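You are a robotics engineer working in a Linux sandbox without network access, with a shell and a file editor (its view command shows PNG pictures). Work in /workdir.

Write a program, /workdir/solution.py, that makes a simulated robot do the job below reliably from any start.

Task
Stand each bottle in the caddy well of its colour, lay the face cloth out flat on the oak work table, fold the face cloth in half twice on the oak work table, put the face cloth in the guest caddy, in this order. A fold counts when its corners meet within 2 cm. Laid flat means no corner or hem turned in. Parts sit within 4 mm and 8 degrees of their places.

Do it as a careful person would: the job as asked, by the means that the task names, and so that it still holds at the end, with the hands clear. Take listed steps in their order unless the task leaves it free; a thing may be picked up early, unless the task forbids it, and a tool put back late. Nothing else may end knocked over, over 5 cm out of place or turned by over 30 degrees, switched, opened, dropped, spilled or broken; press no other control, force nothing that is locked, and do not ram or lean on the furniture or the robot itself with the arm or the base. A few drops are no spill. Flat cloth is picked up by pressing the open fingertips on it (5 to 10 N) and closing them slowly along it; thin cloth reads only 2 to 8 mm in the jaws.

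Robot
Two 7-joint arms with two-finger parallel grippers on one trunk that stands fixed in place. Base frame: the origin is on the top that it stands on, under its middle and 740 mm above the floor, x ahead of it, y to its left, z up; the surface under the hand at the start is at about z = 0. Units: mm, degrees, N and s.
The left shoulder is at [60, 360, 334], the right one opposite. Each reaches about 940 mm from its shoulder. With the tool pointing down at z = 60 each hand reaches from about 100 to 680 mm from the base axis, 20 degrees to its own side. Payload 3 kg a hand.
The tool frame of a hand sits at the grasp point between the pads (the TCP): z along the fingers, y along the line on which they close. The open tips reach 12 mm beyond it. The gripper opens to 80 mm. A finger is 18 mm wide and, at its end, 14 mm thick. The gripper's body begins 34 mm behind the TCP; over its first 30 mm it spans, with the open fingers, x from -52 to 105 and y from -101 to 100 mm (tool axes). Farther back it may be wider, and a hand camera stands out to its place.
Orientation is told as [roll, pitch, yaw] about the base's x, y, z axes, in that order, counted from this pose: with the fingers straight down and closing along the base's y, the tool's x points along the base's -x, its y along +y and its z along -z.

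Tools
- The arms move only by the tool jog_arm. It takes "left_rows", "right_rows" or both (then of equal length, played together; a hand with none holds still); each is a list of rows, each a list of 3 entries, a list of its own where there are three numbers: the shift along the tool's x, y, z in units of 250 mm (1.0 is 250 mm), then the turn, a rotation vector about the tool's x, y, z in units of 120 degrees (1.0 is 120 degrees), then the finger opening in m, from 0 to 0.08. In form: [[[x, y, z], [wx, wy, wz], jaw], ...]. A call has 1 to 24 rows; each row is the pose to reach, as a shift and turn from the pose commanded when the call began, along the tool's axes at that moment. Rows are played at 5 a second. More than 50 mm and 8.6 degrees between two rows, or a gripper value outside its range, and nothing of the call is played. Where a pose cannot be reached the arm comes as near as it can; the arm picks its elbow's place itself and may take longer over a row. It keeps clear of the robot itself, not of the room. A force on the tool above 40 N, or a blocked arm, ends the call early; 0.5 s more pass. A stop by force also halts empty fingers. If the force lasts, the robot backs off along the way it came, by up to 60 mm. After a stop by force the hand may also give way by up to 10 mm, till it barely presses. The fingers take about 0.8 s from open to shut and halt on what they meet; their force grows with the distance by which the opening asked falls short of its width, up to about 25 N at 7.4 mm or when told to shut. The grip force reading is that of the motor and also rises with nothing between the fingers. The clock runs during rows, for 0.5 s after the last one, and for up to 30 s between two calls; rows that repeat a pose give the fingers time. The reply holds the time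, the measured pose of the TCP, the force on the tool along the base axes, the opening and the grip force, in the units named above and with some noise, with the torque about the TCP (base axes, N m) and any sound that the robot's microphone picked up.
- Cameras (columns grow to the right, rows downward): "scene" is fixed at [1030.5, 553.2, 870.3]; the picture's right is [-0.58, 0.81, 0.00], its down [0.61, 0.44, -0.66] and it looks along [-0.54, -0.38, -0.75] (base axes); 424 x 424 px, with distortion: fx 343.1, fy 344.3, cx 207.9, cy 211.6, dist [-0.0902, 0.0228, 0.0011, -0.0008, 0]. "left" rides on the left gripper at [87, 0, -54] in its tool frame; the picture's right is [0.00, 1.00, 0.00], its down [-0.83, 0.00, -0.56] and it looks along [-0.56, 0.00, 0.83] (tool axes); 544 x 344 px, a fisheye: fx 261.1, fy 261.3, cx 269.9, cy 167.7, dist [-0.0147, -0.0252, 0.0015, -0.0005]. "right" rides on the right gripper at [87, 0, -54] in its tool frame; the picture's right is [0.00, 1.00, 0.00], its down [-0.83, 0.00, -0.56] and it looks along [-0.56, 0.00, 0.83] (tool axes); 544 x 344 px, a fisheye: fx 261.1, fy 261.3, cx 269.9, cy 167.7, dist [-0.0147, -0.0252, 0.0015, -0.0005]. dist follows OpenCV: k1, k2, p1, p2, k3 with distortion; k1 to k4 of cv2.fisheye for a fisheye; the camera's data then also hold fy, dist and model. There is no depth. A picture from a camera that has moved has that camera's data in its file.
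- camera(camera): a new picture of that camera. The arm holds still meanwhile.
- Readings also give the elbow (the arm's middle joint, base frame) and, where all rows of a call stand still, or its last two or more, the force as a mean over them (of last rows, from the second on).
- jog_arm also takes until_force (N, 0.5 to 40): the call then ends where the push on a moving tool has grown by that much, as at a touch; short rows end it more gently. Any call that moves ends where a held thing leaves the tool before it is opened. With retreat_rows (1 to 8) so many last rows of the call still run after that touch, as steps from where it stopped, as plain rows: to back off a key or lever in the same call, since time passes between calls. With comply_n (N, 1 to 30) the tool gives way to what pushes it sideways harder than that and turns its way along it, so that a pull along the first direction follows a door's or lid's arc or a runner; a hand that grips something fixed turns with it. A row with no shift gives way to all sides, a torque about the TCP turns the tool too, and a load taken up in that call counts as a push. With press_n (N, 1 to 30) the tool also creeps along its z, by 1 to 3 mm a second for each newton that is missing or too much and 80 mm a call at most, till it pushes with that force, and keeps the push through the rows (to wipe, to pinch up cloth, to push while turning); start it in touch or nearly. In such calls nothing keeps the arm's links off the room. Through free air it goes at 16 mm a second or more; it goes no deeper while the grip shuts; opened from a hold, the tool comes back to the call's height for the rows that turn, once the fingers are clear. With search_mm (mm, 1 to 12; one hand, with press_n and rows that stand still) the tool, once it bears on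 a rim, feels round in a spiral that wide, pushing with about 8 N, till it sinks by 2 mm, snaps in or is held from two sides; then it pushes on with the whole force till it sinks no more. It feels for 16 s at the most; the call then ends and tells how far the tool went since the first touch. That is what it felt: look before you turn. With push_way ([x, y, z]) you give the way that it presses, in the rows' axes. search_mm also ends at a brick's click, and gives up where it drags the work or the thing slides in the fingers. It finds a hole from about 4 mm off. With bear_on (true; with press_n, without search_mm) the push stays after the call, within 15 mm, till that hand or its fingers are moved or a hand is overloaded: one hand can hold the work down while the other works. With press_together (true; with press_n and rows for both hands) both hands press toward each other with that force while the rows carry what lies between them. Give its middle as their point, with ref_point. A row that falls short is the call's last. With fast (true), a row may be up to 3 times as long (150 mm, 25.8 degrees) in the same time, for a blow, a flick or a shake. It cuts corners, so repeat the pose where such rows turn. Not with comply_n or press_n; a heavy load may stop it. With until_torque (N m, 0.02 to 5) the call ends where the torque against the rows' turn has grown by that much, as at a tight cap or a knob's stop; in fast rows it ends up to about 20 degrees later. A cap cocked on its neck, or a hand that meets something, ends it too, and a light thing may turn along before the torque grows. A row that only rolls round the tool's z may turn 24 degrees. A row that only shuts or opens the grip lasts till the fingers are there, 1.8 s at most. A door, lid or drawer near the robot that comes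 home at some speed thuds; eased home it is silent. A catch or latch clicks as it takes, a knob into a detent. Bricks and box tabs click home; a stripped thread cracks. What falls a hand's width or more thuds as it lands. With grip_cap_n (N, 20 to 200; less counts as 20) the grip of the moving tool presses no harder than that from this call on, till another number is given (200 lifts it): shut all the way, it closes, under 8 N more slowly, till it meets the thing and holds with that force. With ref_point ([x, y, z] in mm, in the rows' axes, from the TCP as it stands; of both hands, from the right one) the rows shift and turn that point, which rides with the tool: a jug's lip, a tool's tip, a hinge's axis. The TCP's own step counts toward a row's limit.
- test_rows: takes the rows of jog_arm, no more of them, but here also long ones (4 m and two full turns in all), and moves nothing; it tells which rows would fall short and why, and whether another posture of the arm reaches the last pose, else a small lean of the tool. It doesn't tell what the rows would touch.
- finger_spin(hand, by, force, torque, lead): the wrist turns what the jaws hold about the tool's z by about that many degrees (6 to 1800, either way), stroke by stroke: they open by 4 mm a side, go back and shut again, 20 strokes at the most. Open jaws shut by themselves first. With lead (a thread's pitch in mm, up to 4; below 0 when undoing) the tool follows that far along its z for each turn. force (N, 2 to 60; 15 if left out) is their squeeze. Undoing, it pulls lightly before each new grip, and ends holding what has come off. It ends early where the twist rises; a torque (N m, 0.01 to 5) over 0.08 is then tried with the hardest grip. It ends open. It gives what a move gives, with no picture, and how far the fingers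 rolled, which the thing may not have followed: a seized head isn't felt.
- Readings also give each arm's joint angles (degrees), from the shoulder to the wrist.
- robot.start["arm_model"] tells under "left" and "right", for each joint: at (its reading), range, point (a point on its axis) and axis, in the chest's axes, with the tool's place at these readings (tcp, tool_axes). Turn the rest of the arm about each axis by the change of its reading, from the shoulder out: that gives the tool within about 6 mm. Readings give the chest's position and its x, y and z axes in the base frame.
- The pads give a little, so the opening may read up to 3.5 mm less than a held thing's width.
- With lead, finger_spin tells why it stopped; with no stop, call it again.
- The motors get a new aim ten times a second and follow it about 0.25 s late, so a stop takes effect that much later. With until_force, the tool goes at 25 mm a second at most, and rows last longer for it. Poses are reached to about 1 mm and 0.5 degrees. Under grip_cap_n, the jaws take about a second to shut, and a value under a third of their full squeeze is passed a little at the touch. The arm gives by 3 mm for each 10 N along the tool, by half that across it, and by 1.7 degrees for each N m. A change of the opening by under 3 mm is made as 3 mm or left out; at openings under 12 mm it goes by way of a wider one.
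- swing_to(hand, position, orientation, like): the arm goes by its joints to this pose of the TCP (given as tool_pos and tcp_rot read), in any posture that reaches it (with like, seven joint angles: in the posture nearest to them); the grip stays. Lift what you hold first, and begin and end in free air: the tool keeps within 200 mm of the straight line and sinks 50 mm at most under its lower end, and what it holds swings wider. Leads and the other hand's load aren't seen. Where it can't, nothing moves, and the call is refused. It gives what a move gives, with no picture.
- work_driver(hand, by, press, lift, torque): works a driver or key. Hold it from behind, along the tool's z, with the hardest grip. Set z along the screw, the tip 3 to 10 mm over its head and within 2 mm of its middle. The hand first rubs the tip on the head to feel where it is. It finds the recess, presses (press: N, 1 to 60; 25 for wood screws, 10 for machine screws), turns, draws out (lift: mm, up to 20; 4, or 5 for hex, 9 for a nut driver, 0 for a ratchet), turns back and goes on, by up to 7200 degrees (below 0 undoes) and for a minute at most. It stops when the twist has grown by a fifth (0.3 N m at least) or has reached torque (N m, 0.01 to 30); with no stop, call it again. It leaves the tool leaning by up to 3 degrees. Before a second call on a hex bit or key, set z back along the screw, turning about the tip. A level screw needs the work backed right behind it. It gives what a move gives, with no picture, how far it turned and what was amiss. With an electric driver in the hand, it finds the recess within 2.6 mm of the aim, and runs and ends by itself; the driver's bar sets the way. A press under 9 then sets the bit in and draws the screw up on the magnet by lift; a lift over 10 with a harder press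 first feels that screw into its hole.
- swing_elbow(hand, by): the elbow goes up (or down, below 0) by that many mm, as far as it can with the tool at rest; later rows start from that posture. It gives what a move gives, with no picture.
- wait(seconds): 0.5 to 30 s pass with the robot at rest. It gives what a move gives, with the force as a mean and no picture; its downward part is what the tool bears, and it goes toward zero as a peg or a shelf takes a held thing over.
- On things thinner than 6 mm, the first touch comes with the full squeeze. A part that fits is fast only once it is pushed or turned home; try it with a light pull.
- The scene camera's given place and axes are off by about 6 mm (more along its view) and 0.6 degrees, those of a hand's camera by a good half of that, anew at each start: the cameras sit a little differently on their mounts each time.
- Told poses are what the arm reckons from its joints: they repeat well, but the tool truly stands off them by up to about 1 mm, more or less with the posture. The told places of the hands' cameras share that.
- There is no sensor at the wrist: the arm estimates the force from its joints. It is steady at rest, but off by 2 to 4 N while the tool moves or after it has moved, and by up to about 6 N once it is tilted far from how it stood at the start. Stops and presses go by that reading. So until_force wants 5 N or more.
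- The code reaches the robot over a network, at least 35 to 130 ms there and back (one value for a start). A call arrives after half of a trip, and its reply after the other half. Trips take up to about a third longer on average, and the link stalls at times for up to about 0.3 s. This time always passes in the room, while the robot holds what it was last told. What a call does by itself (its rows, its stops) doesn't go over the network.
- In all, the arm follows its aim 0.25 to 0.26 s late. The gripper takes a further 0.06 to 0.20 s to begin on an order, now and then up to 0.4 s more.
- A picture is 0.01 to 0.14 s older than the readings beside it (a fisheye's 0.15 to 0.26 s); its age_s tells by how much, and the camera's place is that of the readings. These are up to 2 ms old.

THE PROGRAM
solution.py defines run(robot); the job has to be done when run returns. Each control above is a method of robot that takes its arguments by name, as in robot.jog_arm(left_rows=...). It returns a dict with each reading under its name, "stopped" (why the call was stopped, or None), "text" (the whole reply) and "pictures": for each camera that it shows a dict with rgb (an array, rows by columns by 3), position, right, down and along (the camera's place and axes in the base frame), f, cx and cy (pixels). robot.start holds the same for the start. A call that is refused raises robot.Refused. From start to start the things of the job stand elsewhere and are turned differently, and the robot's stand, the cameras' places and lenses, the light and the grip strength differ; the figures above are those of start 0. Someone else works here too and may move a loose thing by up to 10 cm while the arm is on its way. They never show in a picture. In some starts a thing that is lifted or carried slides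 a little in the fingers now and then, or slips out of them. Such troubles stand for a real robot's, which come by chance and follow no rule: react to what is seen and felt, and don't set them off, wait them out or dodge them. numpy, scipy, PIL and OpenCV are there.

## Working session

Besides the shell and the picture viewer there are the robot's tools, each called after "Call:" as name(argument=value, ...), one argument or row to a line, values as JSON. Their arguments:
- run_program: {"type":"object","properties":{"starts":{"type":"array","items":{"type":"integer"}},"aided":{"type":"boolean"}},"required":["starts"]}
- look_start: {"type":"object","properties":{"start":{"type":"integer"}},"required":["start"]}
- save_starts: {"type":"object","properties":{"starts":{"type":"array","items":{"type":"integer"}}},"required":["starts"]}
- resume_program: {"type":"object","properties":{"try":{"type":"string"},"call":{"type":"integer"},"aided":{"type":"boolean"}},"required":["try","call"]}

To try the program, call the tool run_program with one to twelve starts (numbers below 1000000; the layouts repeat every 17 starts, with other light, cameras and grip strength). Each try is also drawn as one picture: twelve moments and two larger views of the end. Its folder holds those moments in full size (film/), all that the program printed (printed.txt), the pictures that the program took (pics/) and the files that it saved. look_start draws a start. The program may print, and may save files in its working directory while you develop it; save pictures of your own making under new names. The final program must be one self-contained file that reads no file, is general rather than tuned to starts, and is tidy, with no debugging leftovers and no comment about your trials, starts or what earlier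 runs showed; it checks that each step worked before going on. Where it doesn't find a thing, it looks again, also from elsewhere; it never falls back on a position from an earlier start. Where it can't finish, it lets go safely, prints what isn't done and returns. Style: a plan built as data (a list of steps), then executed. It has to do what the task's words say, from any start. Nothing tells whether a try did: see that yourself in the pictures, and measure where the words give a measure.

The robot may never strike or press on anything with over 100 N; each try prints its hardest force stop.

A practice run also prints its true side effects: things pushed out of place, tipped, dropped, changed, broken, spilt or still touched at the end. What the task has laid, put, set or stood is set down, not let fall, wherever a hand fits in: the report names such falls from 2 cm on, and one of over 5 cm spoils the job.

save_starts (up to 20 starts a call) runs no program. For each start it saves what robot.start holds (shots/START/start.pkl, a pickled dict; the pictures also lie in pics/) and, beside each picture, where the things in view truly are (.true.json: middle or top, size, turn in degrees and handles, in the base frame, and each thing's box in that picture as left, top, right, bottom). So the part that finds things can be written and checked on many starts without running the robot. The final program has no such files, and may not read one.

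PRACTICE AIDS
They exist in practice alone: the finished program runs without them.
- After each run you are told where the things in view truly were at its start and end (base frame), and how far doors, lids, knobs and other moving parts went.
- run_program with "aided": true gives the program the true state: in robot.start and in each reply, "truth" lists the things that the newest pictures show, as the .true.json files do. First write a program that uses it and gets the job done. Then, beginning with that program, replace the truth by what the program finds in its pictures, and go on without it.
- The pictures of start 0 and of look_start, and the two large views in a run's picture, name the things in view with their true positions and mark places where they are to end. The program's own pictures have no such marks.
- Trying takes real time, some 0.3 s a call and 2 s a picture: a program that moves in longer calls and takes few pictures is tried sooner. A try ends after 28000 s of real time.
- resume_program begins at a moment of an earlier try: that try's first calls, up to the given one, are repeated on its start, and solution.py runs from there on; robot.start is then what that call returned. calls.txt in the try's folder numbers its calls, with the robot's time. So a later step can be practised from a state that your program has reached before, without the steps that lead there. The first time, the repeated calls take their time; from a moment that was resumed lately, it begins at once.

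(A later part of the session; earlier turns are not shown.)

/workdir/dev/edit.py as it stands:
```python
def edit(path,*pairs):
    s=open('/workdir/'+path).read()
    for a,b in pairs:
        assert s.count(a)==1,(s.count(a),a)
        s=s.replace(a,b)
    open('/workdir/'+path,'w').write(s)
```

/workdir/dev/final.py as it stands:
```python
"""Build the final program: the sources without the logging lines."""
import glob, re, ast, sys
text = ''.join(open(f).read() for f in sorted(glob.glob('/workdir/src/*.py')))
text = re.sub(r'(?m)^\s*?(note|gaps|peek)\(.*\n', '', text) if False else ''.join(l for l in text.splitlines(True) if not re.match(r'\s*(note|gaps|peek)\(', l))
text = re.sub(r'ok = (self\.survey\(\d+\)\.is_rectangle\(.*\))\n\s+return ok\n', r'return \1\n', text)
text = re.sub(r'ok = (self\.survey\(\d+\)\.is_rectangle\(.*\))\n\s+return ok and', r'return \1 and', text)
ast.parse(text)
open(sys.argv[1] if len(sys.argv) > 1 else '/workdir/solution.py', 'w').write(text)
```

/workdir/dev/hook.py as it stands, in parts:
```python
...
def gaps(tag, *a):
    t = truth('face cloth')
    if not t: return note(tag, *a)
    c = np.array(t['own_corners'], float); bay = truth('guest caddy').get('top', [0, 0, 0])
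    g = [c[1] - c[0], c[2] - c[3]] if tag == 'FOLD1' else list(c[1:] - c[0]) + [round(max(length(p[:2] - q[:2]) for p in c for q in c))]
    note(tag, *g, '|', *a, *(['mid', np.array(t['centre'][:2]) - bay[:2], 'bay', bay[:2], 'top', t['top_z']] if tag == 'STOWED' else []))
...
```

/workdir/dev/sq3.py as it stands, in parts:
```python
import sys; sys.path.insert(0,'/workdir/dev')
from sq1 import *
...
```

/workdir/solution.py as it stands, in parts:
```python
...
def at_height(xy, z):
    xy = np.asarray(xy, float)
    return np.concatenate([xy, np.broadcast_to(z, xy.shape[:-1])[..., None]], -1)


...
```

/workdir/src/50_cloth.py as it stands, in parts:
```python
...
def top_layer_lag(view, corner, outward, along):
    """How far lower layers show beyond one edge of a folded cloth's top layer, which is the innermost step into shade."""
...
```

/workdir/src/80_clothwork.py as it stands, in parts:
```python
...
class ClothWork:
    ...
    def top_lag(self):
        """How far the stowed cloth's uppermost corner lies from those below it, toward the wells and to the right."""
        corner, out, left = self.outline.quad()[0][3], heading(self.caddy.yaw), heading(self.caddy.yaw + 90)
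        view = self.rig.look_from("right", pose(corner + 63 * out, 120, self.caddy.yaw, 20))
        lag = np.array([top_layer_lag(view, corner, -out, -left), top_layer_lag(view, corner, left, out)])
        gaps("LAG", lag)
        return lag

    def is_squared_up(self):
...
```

```bash
cd /workdir; cat > /tmp/e2.py <<'EOF'
import sys; sys.path.insert(0,'/workdir/dev')
from edit import edit
edit('src/80_clothwork.py',
('''        lag = np.array([top_layer_lag(view, corner, -out, -left), top_layer_lag(view, corner, left, out)])
        gaps("LAG", lag)
        return lag
''','''        return np.array([top_layer_lag(view, corner, -out, -left), top_layer_lag(view, corner, left, out)])
'''))
EOF
python3 /tmp/e2.py
cat >> dev/hook.py <<'EOF'
_top_lag = ClothWork.top_lag
def _top_lag2(self):
    lag = _top_lag(self); gaps("LAG", lag); return lag
ClothWork.top_lag = _top_lag2
EOF
python3 dev/final.py; python3 -m py_compile solution.py; awk 'length>130' solution.py; grep -n -E "note\(|gaps\(|peek\(|P\[|truth|open\(" solution.py; wc -l solution.py; python3 -m pyflakes solution.py 2>&1 | head; cat src/20_view.py src/30_caddy.py src/50_cloth.py
```

```text
    strips = np.array([at_height(corner + (steps[:, None] + slope * (reach - 42))[..., None] * outward + reach[:, None] * along, 24)
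1537 solution.py
python3.13: No module named pyflakes


# ---------------------------------------------------------------- pictures

def sample(image, pixels):
    """Interpolated values of an image at an array of pixel positions."""
    flat = pixels.reshape(-1, 2).astype(np.float32)
    rows = np.pad(flat, ((0, -len(flat) % 1024), (0, 0))).reshape(-1, 1024, 2)
    values = cv2.remap(image, rows[..., 0], rows[..., 1], cv2.INTER_LINEAR)
    return values.reshape(-1, *image.shape[2:])[:len(flat)].reshape(*pixels.shape[:-1], *image.shape[2:])


def ramp(values, low, high):
    return np.clip((values - low) / (high - low), 0.0, 1.0)


def oak_gains(rgb):
    """Channel gains that take a camera's colour cast out, from the oak in a picture."""
    hue, saturation, value = cv2.split(cv2.cvtColor(cv2.blur(rgb, (5, 5)).astype(np.float32), cv2.COLOR_RGB2HSV))
    oak = (hue > 18) & (hue < 45) & (saturation > 0.35) & (value > 70) & (value < 245)
    if oak.sum() < 500:
        return np.ones(3)
    colours = rgb[oak] + 1.0
    return (OAK / np.median(colours / colours[:, :1], axis=0)) ** 0.8


class View:
    """A hand camera's picture. `mount` corrects the camera's told place: a shift and a turn in its own axes."""

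    def __init__(self, picture, mount, gains, opening):
        self.picture = picture
        self.focal = np.array([picture["f"], picture["fy"]], float)
        self.middle = np.array([picture["cx"], picture["cy"]], float)
        self.lens = np.array(picture["dist"], float)
        self.remount(mount)
        self.rgb = cv2.GaussianBlur(picture["rgb"].astype(np.float32), (0, 0), 0.7)
        self.log = np.log(self.rgb + 8)
        balanced = self.rgb * np.asarray(gains, np.float32)
        self.hue, self.saturation, self.value = cv2.split(cv2.cvtColor(balanced, cv2.COLOR_RGB2HSV))
        self.glare = ramp(self.rgb.max(2), 225, 250)
        self.clear = self._clear_of_hand(opening)

    def remount(self, mount):
        told = Rotation.from_matrix([self.picture[k] for k in ("right", "down", "along")]).as_matrix()
        self.origin = np.array(self.picture["position"], float) + told.T @ mount[:3]
        self.frame = Rotation.from_rotvec(mount[3:], degrees=True).as_matrix() @ told

    def _clear_of_hand(self, opening):
        """1 inside the lens's circle where neither the fingers nor the gripper's body show."""
        v, u = np.indices(self.hue.shape)
        u, v = (u - self.middle[0]) / self.focal[0], (v - self.middle[1]) / self.focal[1]
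        aside = np.abs(u) - opening / 215
        fingers = (v > 0.24) & (aside > -0.05) & (aside < 0.17 + 1.2 * (v - 0.24))
        return ((np.hypot(u, v) < 1.0) & (v < 0.53 - 0.17 * u * u) & ~fingers).astype(np.float32)

    def _bend(self, angle):
        a2 = np.minimum(angle, 1.35) ** 2
        return 1 + a2 * (self.lens[0] + a2 * (self.lens[1] + a2 * (self.lens[2] + a2 * self.lens[3])))

    def project(self, points):
        local = (np.asarray(points, float) - self.origin) @ self.frame.T
        aside = np.hypot(local[..., 0], local[..., 1]) + 1e-9
        angle = np.arctan2(aside, local[..., 2])
        return local[..., :2] * (angle * self._bend(angle) / aside)[..., None] * self.focal + self.middle

    def rays(self, pixels):
        flat = (np.asarray(pixels, float) - self.middle) / self.focal
        bent = np.hypot(flat[..., 0], flat[..., 1]) + 1e-9
        angle = bent
        for _ in range(6):
            angle = bent / self._bend(angle)
        return np.concatenate([flat * (np.sin(angle) / bent)[..., None], np.cos(angle)[..., None]], -1) @ self.frame

    def on_level(self, pixels, z):
        rays = self.rays(pixels)
        return self.origin[:2] + rays[..., :2] * ((z - self.origin[2]) / np.minimum(rays[..., 2:], -1e-3))

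    def at(self, image, points):
        return sample(image, self.project(points))

    def tinted(self, hue, spread, saturation):
        near = ramp(np.abs(wrap(self.hue - hue)), spread + 5, spread - 5)
        vivid = self.saturation / (saturation * (1 - 0.4 * self.glare))
        return near * ramp(vivid, 0.6, 1.2) * ramp(self.value, 15, 30) * self.clear

    def evidence(self, colour):
        """How much each pixel looks like a bottle's colour, the cloth or bare oak, from 0 to 1."""
        if colour == "cloth":
            return self.tinted(CLOTH_HUE, 27, 0.17)
        if colour == "oak":
            return self.tinted(34 + 10 * self.glare, 20 + 10 * self.glare, 0.27)
        if colour == "orange":
            warmth = self.log[..., 0] - self.log[..., 2]
            brown = (np.abs(wrap(self.hue - 30)) < 18) & (self.saturation > 0.3) & (self.clear > 0)
            oak = np.percentile(warmth[brown], 60) if brown.any() else 0.8
            return ramp(warmth - oak, 0.2, 0.55) * self.tinted(24 + 8 * self.glare, 16 + 8 * self.glare, 0.4)
        spread, saturation = {"green": (38, 0.28), "blue": (18, 0.33), "purple": (35, 0.22), "pink": (17, 0.22)}[colour]
        return self.tinted(HUES[colour], spread, saturation)


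class Grid:
    """A raster on the table: rows run along x, columns along y."""

    def __init__(self, area, cell):
        self.corner, self.cell = np.array([area[0], area[2]], float), cell
        xs, ys = np.arange(area[0], area[1], cell), np.arange(area[2], area[3], cell)
        self.xy = np.stack(np.meshgrid(xs, ys, indexing="ij"), -1)

    def place(self, pixels):
        return self.corner + np.asarray(pixels, float)[..., ::-1] * self.cell

    def at(self, image, xy):
        return sample(image.astype(np.float32), ((np.asarray(xy, float) - self.corner) / self.cell)[..., ::-1])

    def peak(self, score):
        return self.xy[np.unravel_index(np.argmax(score), score.shape)], float(score.max())


def steepest(profiles):
    """Sub-sample index and size of the largest value in each row."""
    best = np.clip(profiles.argmax(1), 1, profiles.shape[1] - 2)
    before, peak, after = (profiles[np.arange(len(best)), best + k] for k in (-1, 0, 1))
    return best + np.clip(0.5 * (before - after) / np.minimum(before - 2 * peak + after, -1e-9), -1, 1), peak


# ---------------------------------------------------------------- the caddy

@dataclass
class Caddy:
    middle: np.ndarray      # the middle well
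    yaw: float              # from the cloth bay toward the wells
    colours: list           # of the wells, from right to left

    def point(self, out, left):
        return self.middle + np.multiply.outer(out, heading(self.yaw)) + np.multiply.outer(left, heading(self.yaw + 90))

    def left_of(self, colour):
        return (self.colours.index(colour) - 2) * WELL_PITCH

    def well(self, colour):
        return self.point(0.0, self.left_of(colour))

    @property
    def bay(self):
        return self.point(-BAY_BEHIND, 0.0)

    def label_misfits(self, view, left):
        """How far the hue of the label that lies so far to the left is from each colour's."""
        out, aside = np.meshgrid(np.linspace(-9, 9, 5) - LABEL_BEHIND, np.linspace(-15, 15, 7))
        hues = view.at(view.hue, at_height(self.point(out, left + aside), WELL_TOP))
        return {colour: np.median(np.abs(wrap(hues - hue))) for colour, hue in HUES.items()}

    def shows_label(self, view, colour):
        misfits = self.label_misfits(view, self.left_of(colour))
        note("label", colour, round(misfits[colour]), min(misfits, key=misfits.get))
        return misfits[colour] < 22

    def rims(self):
        """Points on top of its walls and of the block with the wells."""
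        outs, lefts = np.arange(-CADDY_BEHIND, CADDY_AHEAD + 1, 5.0), np.linspace(-CADDY_HALF_WIDTH, CADDY_HALF_WIDTH, 30)
        out, left = np.meshgrid(outs, lefts)
        solid = (out == outs[0]) | (out > -50) | (np.abs(left) == CADDY_HALF_WIDTH)
        return at_height(self.point(out[solid], left[solid]), WELL_TOP)

    def local(self, places):
        return (places - self.middle) @ heading(self.yaw), (places - self.middle) @ heading(self.yaw + 90)

    def on_well_block(self, places):
        out, left = self.local(places)
        return (np.abs(out + 12) < 48) & (np.abs(left) < 135)

    def in_bay(self, places):
        out, left = self.local(places)
        return (np.abs(out + BAY_BEHIND) < CADDY_BEHIND - BAY_BEHIND) & (np.abs(left) < CADDY_HALF_WIDTH)


def find_caddy(view, near=None):
    """The row of five coloured labels with the wells beside it, or None. `near` is where it last stood."""
    grid = Grid(TABLE_AREA, 2.0)
    top = at_height(grid.xy, WELL_TOP)
    shares = [cv2.blur(view.at(view.evidence(colour), top), (7, 7)) for colour in HUES]
    light = view.at(view.log.mean(2), top)
    hollow = np.clip(cv2.blur(light, (21, 21)) - cv2.blur(light, (9, 9)), 0, 0.3)
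    hollow *= cv2.erode(view.at(view.clear, top), np.ones((21, 21)))
    places = grid.xy[cv2.dilate(np.max(shares, axis=0), np.ones((5, 5))) > 0.3]
    yaws = np.arange(-180.0, 180.0, 3.0)
    if near:
        places = places[np.linalg.norm(places - near.middle, axis=1) < 170]
        yaws = near.yaw + np.arange(-45.0, 46.0, 3.0)
    if not len(places):
        return None
    lefts, best = np.arange(-2, 3) * WELL_PITCH, (0.0, None, None)
    for yaw in yaws:
        row = places[:, None] + np.multiply.outer(lefts, heading(yaw + 90))
        labels = np.minimum(np.dstack([grid.at(share, row) for share in shares]), 0.6)
        score = np.minimum(labels.max(2).sum(1), labels.max(1).sum(1))
        score += 2 * grid.at(hollow, row + LABEL_BEHIND * heading(yaw)).sum(1)
        if score.max() > best[0]:
            best = (score.max(), places[score.argmax()], yaw)
    if best[0] < (1.7 if near else 3.4):
        return None
    caddy = Caddy(best[1] + LABEL_BEHIND * heading(best[2]), best[2], [])
    caddy = centre_on_labels(view, caddy)
    misfits = [list(caddy.label_misfits(view, left).values()) for left in lefts]
    caddy.colours = [list(HUES)[k] for k in linear_sum_assignment(misfits)[1]]
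    return caddy


def centre_on_labels(view, caddy):
    """Shift and turn a rough estimate until the labels' borders fit."""
    border = [(s * 12.3, a, s, 0) for s in (-1, 1) for a in np.linspace(-16, 16, 5)]
    border += [(a, s * 20.3, 0, s) for s in (-1, 1) for a in np.linspace(-8, 8, 3)]
    border = np.array([(o - LABEL_BEHIND, l + k * WELL_PITCH, no, nl) for k in range(-2, 3) for o, l, no, nl in border])
    for span, turn in ((14.0, 5.0), (2.0, 1.0)):
        steps = np.linspace(-span, span, 15)
        shifts = np.stack(np.meshgrid(steps, steps), -1).reshape(-1, 1, 2)
        best = (-1.0, caddy)
        for yaw in caddy.yaw + np.linspace(-turn, turn, 9):
            trial = Caddy(caddy.middle, yaw, caddy.colours)
            inner, outer = (view.at(view.log, at_height(trial.point(*(border[:, :2] + d * border[:, 2:]).T) + shifts, WELL_TOP))
                            for d in (-2.0, 1.5))
            score = np.minimum(np.linalg.norm(inner - outer, axis=2), 0.9).mean(1)
            if score.max() > best[0]:
                best = (score.max(), Caddy(caddy.middle + shifts[score.argmax(), 0], yaw, caddy.colours))
        caddy = best[1]
    return caddy


def trace_well(view, guess, slack=5.0):
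    """The centre of an empty well near `guess` and the pixels of its rim, or None."""
    ring = circle(48)
    light = view.log.mean(2)
    steps = np.arange(-slack, slack + 0.1, 1.0)
    centres = guess + np.stack(np.meshgrid(steps, steps), -1).reshape(-1, 1, 2)
    inner, outer = (view.at(light, at_height(centres + (WELL_RADIUS + d) * ring, WELL_TOP)) for d in (-1.5, 1.5))
    centre = centres[np.minimum(outer - inner, 0.6).mean(1).argmax(), 0]
    radii = WELL_RADIUS + np.arange(-3, 3.01, 0.25)
    spokes = at_height(centre + ring[:, None] * radii[:, None], WELL_TOP)
    index, rise = steepest(np.gradient(cv2.blur(view.at(view.rgb.mean(2), spokes), (3, 1)), axis=1))
    contrast = view.at(light, spokes[:, -3]) - view.at(light, spokes[:, 2])
    good = (contrast > 0.15) & (view.at(view.clear, spokes[:, -1]) > 0.9)
    if good.sum() < 30:
        return None
    rim = (centre + ring * (radii[0] + 0.25 * index)[:, None])[good]
    fit = least_squares(lambda c: np.linalg.norm(rim - c[:2], axis=1) - c[2], [*centre, WELL_RADIUS], loss="cauchy", f_scale=0.3)
    near = np.abs(fit.fun) < 0.8
    if near.sum() < 28 or abs(fit.x[2] - WELL_RADIUS) > 1.5:
        return None
    return fit.x[:2], view.project(at_height(rim[near], WELL_TOP))


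def calibrate(views, caddy):
    """The camera's mount error and the caddy's place, from the wells seen in several views."""
    rims = []
    for view in views:
        for left in np.arange(-2, 3) * WELL_PITCH:
            found = trace_well(view, caddy.point(0.0, left), slack=10.0)
            if found:
                rims.append((view, left, found[1]))
    if len(rims) < 3 * len(views):
        return None

    def misfit(p):
        for view in views:
            view.remount(p[:6])
        trial = Caddy(p[6:8], p[8], caddy.colours)
        off = [np.linalg.norm(view.on_level(rim, WELL_TOP) - trial.point(0.0, left), axis=1) - p[9] for view, left, rim in rims]
        return np.concatenate(off + [p[:3] / 4.0, p[3:6] / 0.5])

    fit = least_squares(misfit, [0] * 6 + [*caddy.middle, caddy.yaw, WELL_RADIUS], loss="soft_l1", f_scale=0.5)
    return fit.x[:6], Caddy(fit.x[6:8], fit.x[8], caddy.colours)


# ---------------------------------------------------------------- the cloth

@dataclass
class Outline:
    rim: np.ndarray         # points round the cloth, anticlockwise and 2 mm apart
    whole: bool             # all of it was in view

    @property
    def middle(self):
        moments = cv2.moments(self.rim.astype(np.float32))
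        return np.array([moments["m10"], moments["m01"]]) / moments["m00"]

    @property
    def area(self):
        return cv2.contourArea(self.rim.astype(np.float32))

    def inward(self, span=4):
        along = np.roll(self.rim, -span, 0) - np.roll(self.rim, span, 0)
        return along[:, ::-1] * [-1, 1] / (np.linalg.norm(along, axis=1, keepdims=True) + 1e-9)

    def nearest(self, place):
        return np.linalg.norm(self.rim - place, axis=1).argmin()

    def jut(self):
        """How far each point of the rim juts out beyond its neighbours."""
        chord = (np.roll(self.rim, -10, 0) + np.roll(self.rim, 10, 0)) / 2
        return ((chord - self.rim) * self.inward(10)).sum(1)

    def corners(self):
        """Indices of the points where the rim turns a corner."""
        jut = self.jut()
        return np.flatnonzero((jut > 6) & (jut >= np.max([np.roll(jut, k) for k in range(-8, 9)], axis=0)))

    def is_square_at(self, corner):
        return 8.2 < self.jut()[self.nearest(corner)] < 15

    def run(self, start, end):
        """The rim anticlockwise from one place to another."""
        a, b = self.nearest(start), self.nearest(end)
        return np.vstack([start, np.roll(self.rim, -a, 0)[1:(b - a) % len(self.rim)], end])

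    def hems(self):
        """Long stretches of the rim that run nearly straight from corner to corner."""
        found = []
        for start, end in itertools.permutations(self.rim[self.corners()], 2):
            run = self.run(start, end)
            if 190 < length(end - start) < 350 and np.abs((run - start) @ across(unit(end - start))).max() < 20:
                found.append(run)
        return found

    def _meeting(self, corner, ways, near, far):
        """Where the lines meet that fit the rim on both sides of a rough corner."""
        normals, offsets = [], []
        for way in ways:
            along, aside = (self.rim - corner) @ way, (self.rim - corner) @ across(way)
            on = (along > near) & (along < far) & (np.abs(aside) < np.minimum(along, 35))
            slope, offset = np.polyfit(along[on], aside[on], 1) if on.sum() > 8 else (0.0, 0.0)
            normals.append(across(way) - np.clip(slope, -0.4, 0.4) * way)
            offsets.append(offset)
        return corner + np.linalg.solve(normals, offsets)

    def quad(self):
        """Its corners if it is four-sided (near right, far right, far left, near left), and how far it is from that."""
        centre, _, angle = cv2.minAreaRect(self.rim.astype(np.float32))
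        ways = [heading(wrap(angle, 90.0) + turn) for turn in (0, 90, 180, 270)]
        half = [((self.rim - centre) @ way).max() for way in ways]
        corners = np.array([self._meeting(centre - half[k] * ways[k] - half[k - 3] * ways[k - 3], (ways[k], ways[k - 3]), 20, 70)
                            for k in range(4)])
        off_sides = max(abs(cv2.pointPolygonTest(corners.astype(np.float32), tuple(point), True)) for point in self.rim)
        off_corners = np.linalg.norm(corners[:, None] - self.rim, axis=2).min(1).max()
        return corners, max(off_sides, off_corners)

    def direction(self):
        """The bearing from its near side to its far side."""
        near_right, far_right, far_left, near_left = self.quad()[0]
        return bearing(far_right + far_left - near_right - near_left)

    def is_rectangle(self, depth, width, slack, rough):
        """Whether its sides have these lengths, and the rim keeps within `rough` of them."""
        corners, misfit = self.quad()
        sides = np.linalg.norm(np.roll(corners, -1, 0) - corners, axis=1)
        note("quad", corners.round(1).tolist(), sides, misfit, "cloth")
        return misfit < rough and bool((np.abs(sides - [depth, width] * 2) < slack).all())

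    def still_there(self, view, point):
        """Whether a picture shows the rim near a point where this outline has it."""
        distance = np.linalg.norm(self.rim - point, axis=1)
        near = distance < distance.min() + 100
        inner, outer = (at_height(self.rim + d * self.inward(), 8.0)[near] for d in (14, -14))
        seen = (view.at(view.clear, inner) > 0.9) & (view.at(view.clear, outer) > 0.9)
        cloth = view.evidence("cloth")
        agreed = (view.at(cloth, inner) > 0.3) & (view.at(cloth, outer) < 0.5)
        note("there", seen.sum(), agreed[seen].sum())
        return agreed[seen].sum() >= 0.5 * seen.sum()


def evenly(loop, step=2.0):
    """A closed line, smoothed a little and with its points evenly spaced."""
    loop = np.mean([np.roll(loop, k, 0) for k in (-1, 0, 1)], axis=0)
    loop = np.vstack([loop, loop[:1]])
    way = np.concatenate([[0], np.cumsum(np.linalg.norm(np.diff(loop, axis=0), axis=1))])
    return np.stack([np.interp(np.arange(0, way[-1], step), way, column) for column in loop.T], -1)


def trace_cloth(view, z):
    """The outline of the cloth, taken to lie at height z, or None."""
    grid = Grid(TABLE_AREA, 2.0)
    mask = (cv2.blur(view.at(view.evidence("cloth"), at_height(grid.xy, z)), (3, 3)) > 0.5).astype(np.uint8)
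    mask = cv2.morphologyEx(cv2.morphologyEx(mask, cv2.MORPH_OPEN, np.ones((3, 3))), cv2.MORPH_CLOSE, np.ones((7, 7)))
    contour = max(cv2.findContours(mask, cv2.RETR_EXTERNAL, cv2.CHAIN_APPROX_NONE)[0], key=cv2.contourArea, default=None)
    if contour is None or cv2.contourArea(contour) * grid.cell ** 2 < 4000:
        return None
    rim = grid.place(contour[:, 0])
    rough = Outline(evenly(rim if cv2.contourArea(rim.astype(np.float32), True) > 0 else rim[::-1]), False)
    steps = np.arange(-7.0, 5.1, 0.5)
    lines = at_height(rough.rim[:, None] + rough.inward()[:, None] * steps[:, None], z)
    teal = view.at(view.rgb @ np.float32([-1.0, 0.5, 0.5]), lines)
    index, _ = steepest(np.gradient(cv2.blur(teal, (5, 3)), axis=1))
    rim = rough.rim + rough.inward() * (steps[0] + 0.5 * index)[:, None]
    return Outline(evenly(rim), bool((view.at(view.clear, lines[:, 0]) > 0.5).all()))


def top_layer_lag(view, corner, outward, along):
    """How far lower layers show beyond one edge of a folded cloth's top layer, which is the innermost step into shade."""
    steps, reach = np.arange(-44.0, 16.0, 0.5), np.arange(0.0, 62.0)
    strips = np.array([at_height(corner + (steps[:, None] + slope * (reach - 42))[..., None] * outward + reach[:, None] * along, 24)
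                       for slope in np.linspace(-0.32, 0.32, 17)])
    light = view.at(cv2.GaussianBlur(view.log.mean(2), (0, 0), 0.6), strips[:, :, 22:])
    fall = light[:, :-4] - light[:, 4:]
    sharp = np.percentile(fall[:, 8:] - np.clip(fall[:, :-8], 0, 0.03), 30, axis=2)
    first = np.argmax(sharp.max(0) > 0.07)
    slope, edge = np.unravel_index(sharp[:, :first + 8].argmax(), (len(sharp), first + 8))
    shows = (view.at(view.evidence("cloth"), strips[slope, :, :36]) > 0.5).sum(1) > 6
    return max(steps[shows].max(initial=steps[0]) - steps[edge + 10], 0.0) if sharp.max() > 0.07 else 0.0
```

```bash
cd /workdir; cat > /tmp/e3.py <<'EOF'
import sys; sys.path.insert(0,'/workdir/dev')
from edit import edit
edit('src/50_cloth.py',
('''    strips = np.array([at_height(corner + (steps[:, None] + slope * (reach - 42))[..., None] * outward + reach[:, None] * along, 24)
                       for slope in np.linspace(-0.32, 0.32, 17)])
''','''    offsets = np.array([steps[:, None] + slope * (reach - 42) for slope in np.linspace(-0.32, 0.32, 17)])
    strips = at_height(corner + offsets[..., None] * outward + reach[:, None] * along, 24)
'''))
EOF
python3 /tmp/e3.py; python3 dev/final.py; python3 -m py_compile solution.py; awk 'length>130' solution.py; python3 - <<'EOF'
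import numpy as np, sys
sys.path.insert(0,'/workdir')
from solution import at_height
corner=np.array([1.,2]);outward=np.array([.6,.8]);along=np.array([-.8,.6])
steps, reach = np.arange(-44.0, 16.0, 0.5), np.arange(0.0, 62.0)
a=np.array([at_height(corner + (steps[:, None] + slope * (reach - 42))[..., None] * outward + reach[:, None] * along, 24) for slope in np.linspace(-0.32, 0.32, 17)])
offsets = np.array([steps[:, None] + slope * (reach - 42) for slope in np.linspace(-0.32, 0.32, 17)])
b = at_height(corner + offsets[..., None] * outward + reach[:, None] * along, 24)
print(a.shape,b.shape,np.abs(a-b).max())
EOF
```

```text
(17, 120, 62, 3) (17, 120, 62, 3) 0.0
```

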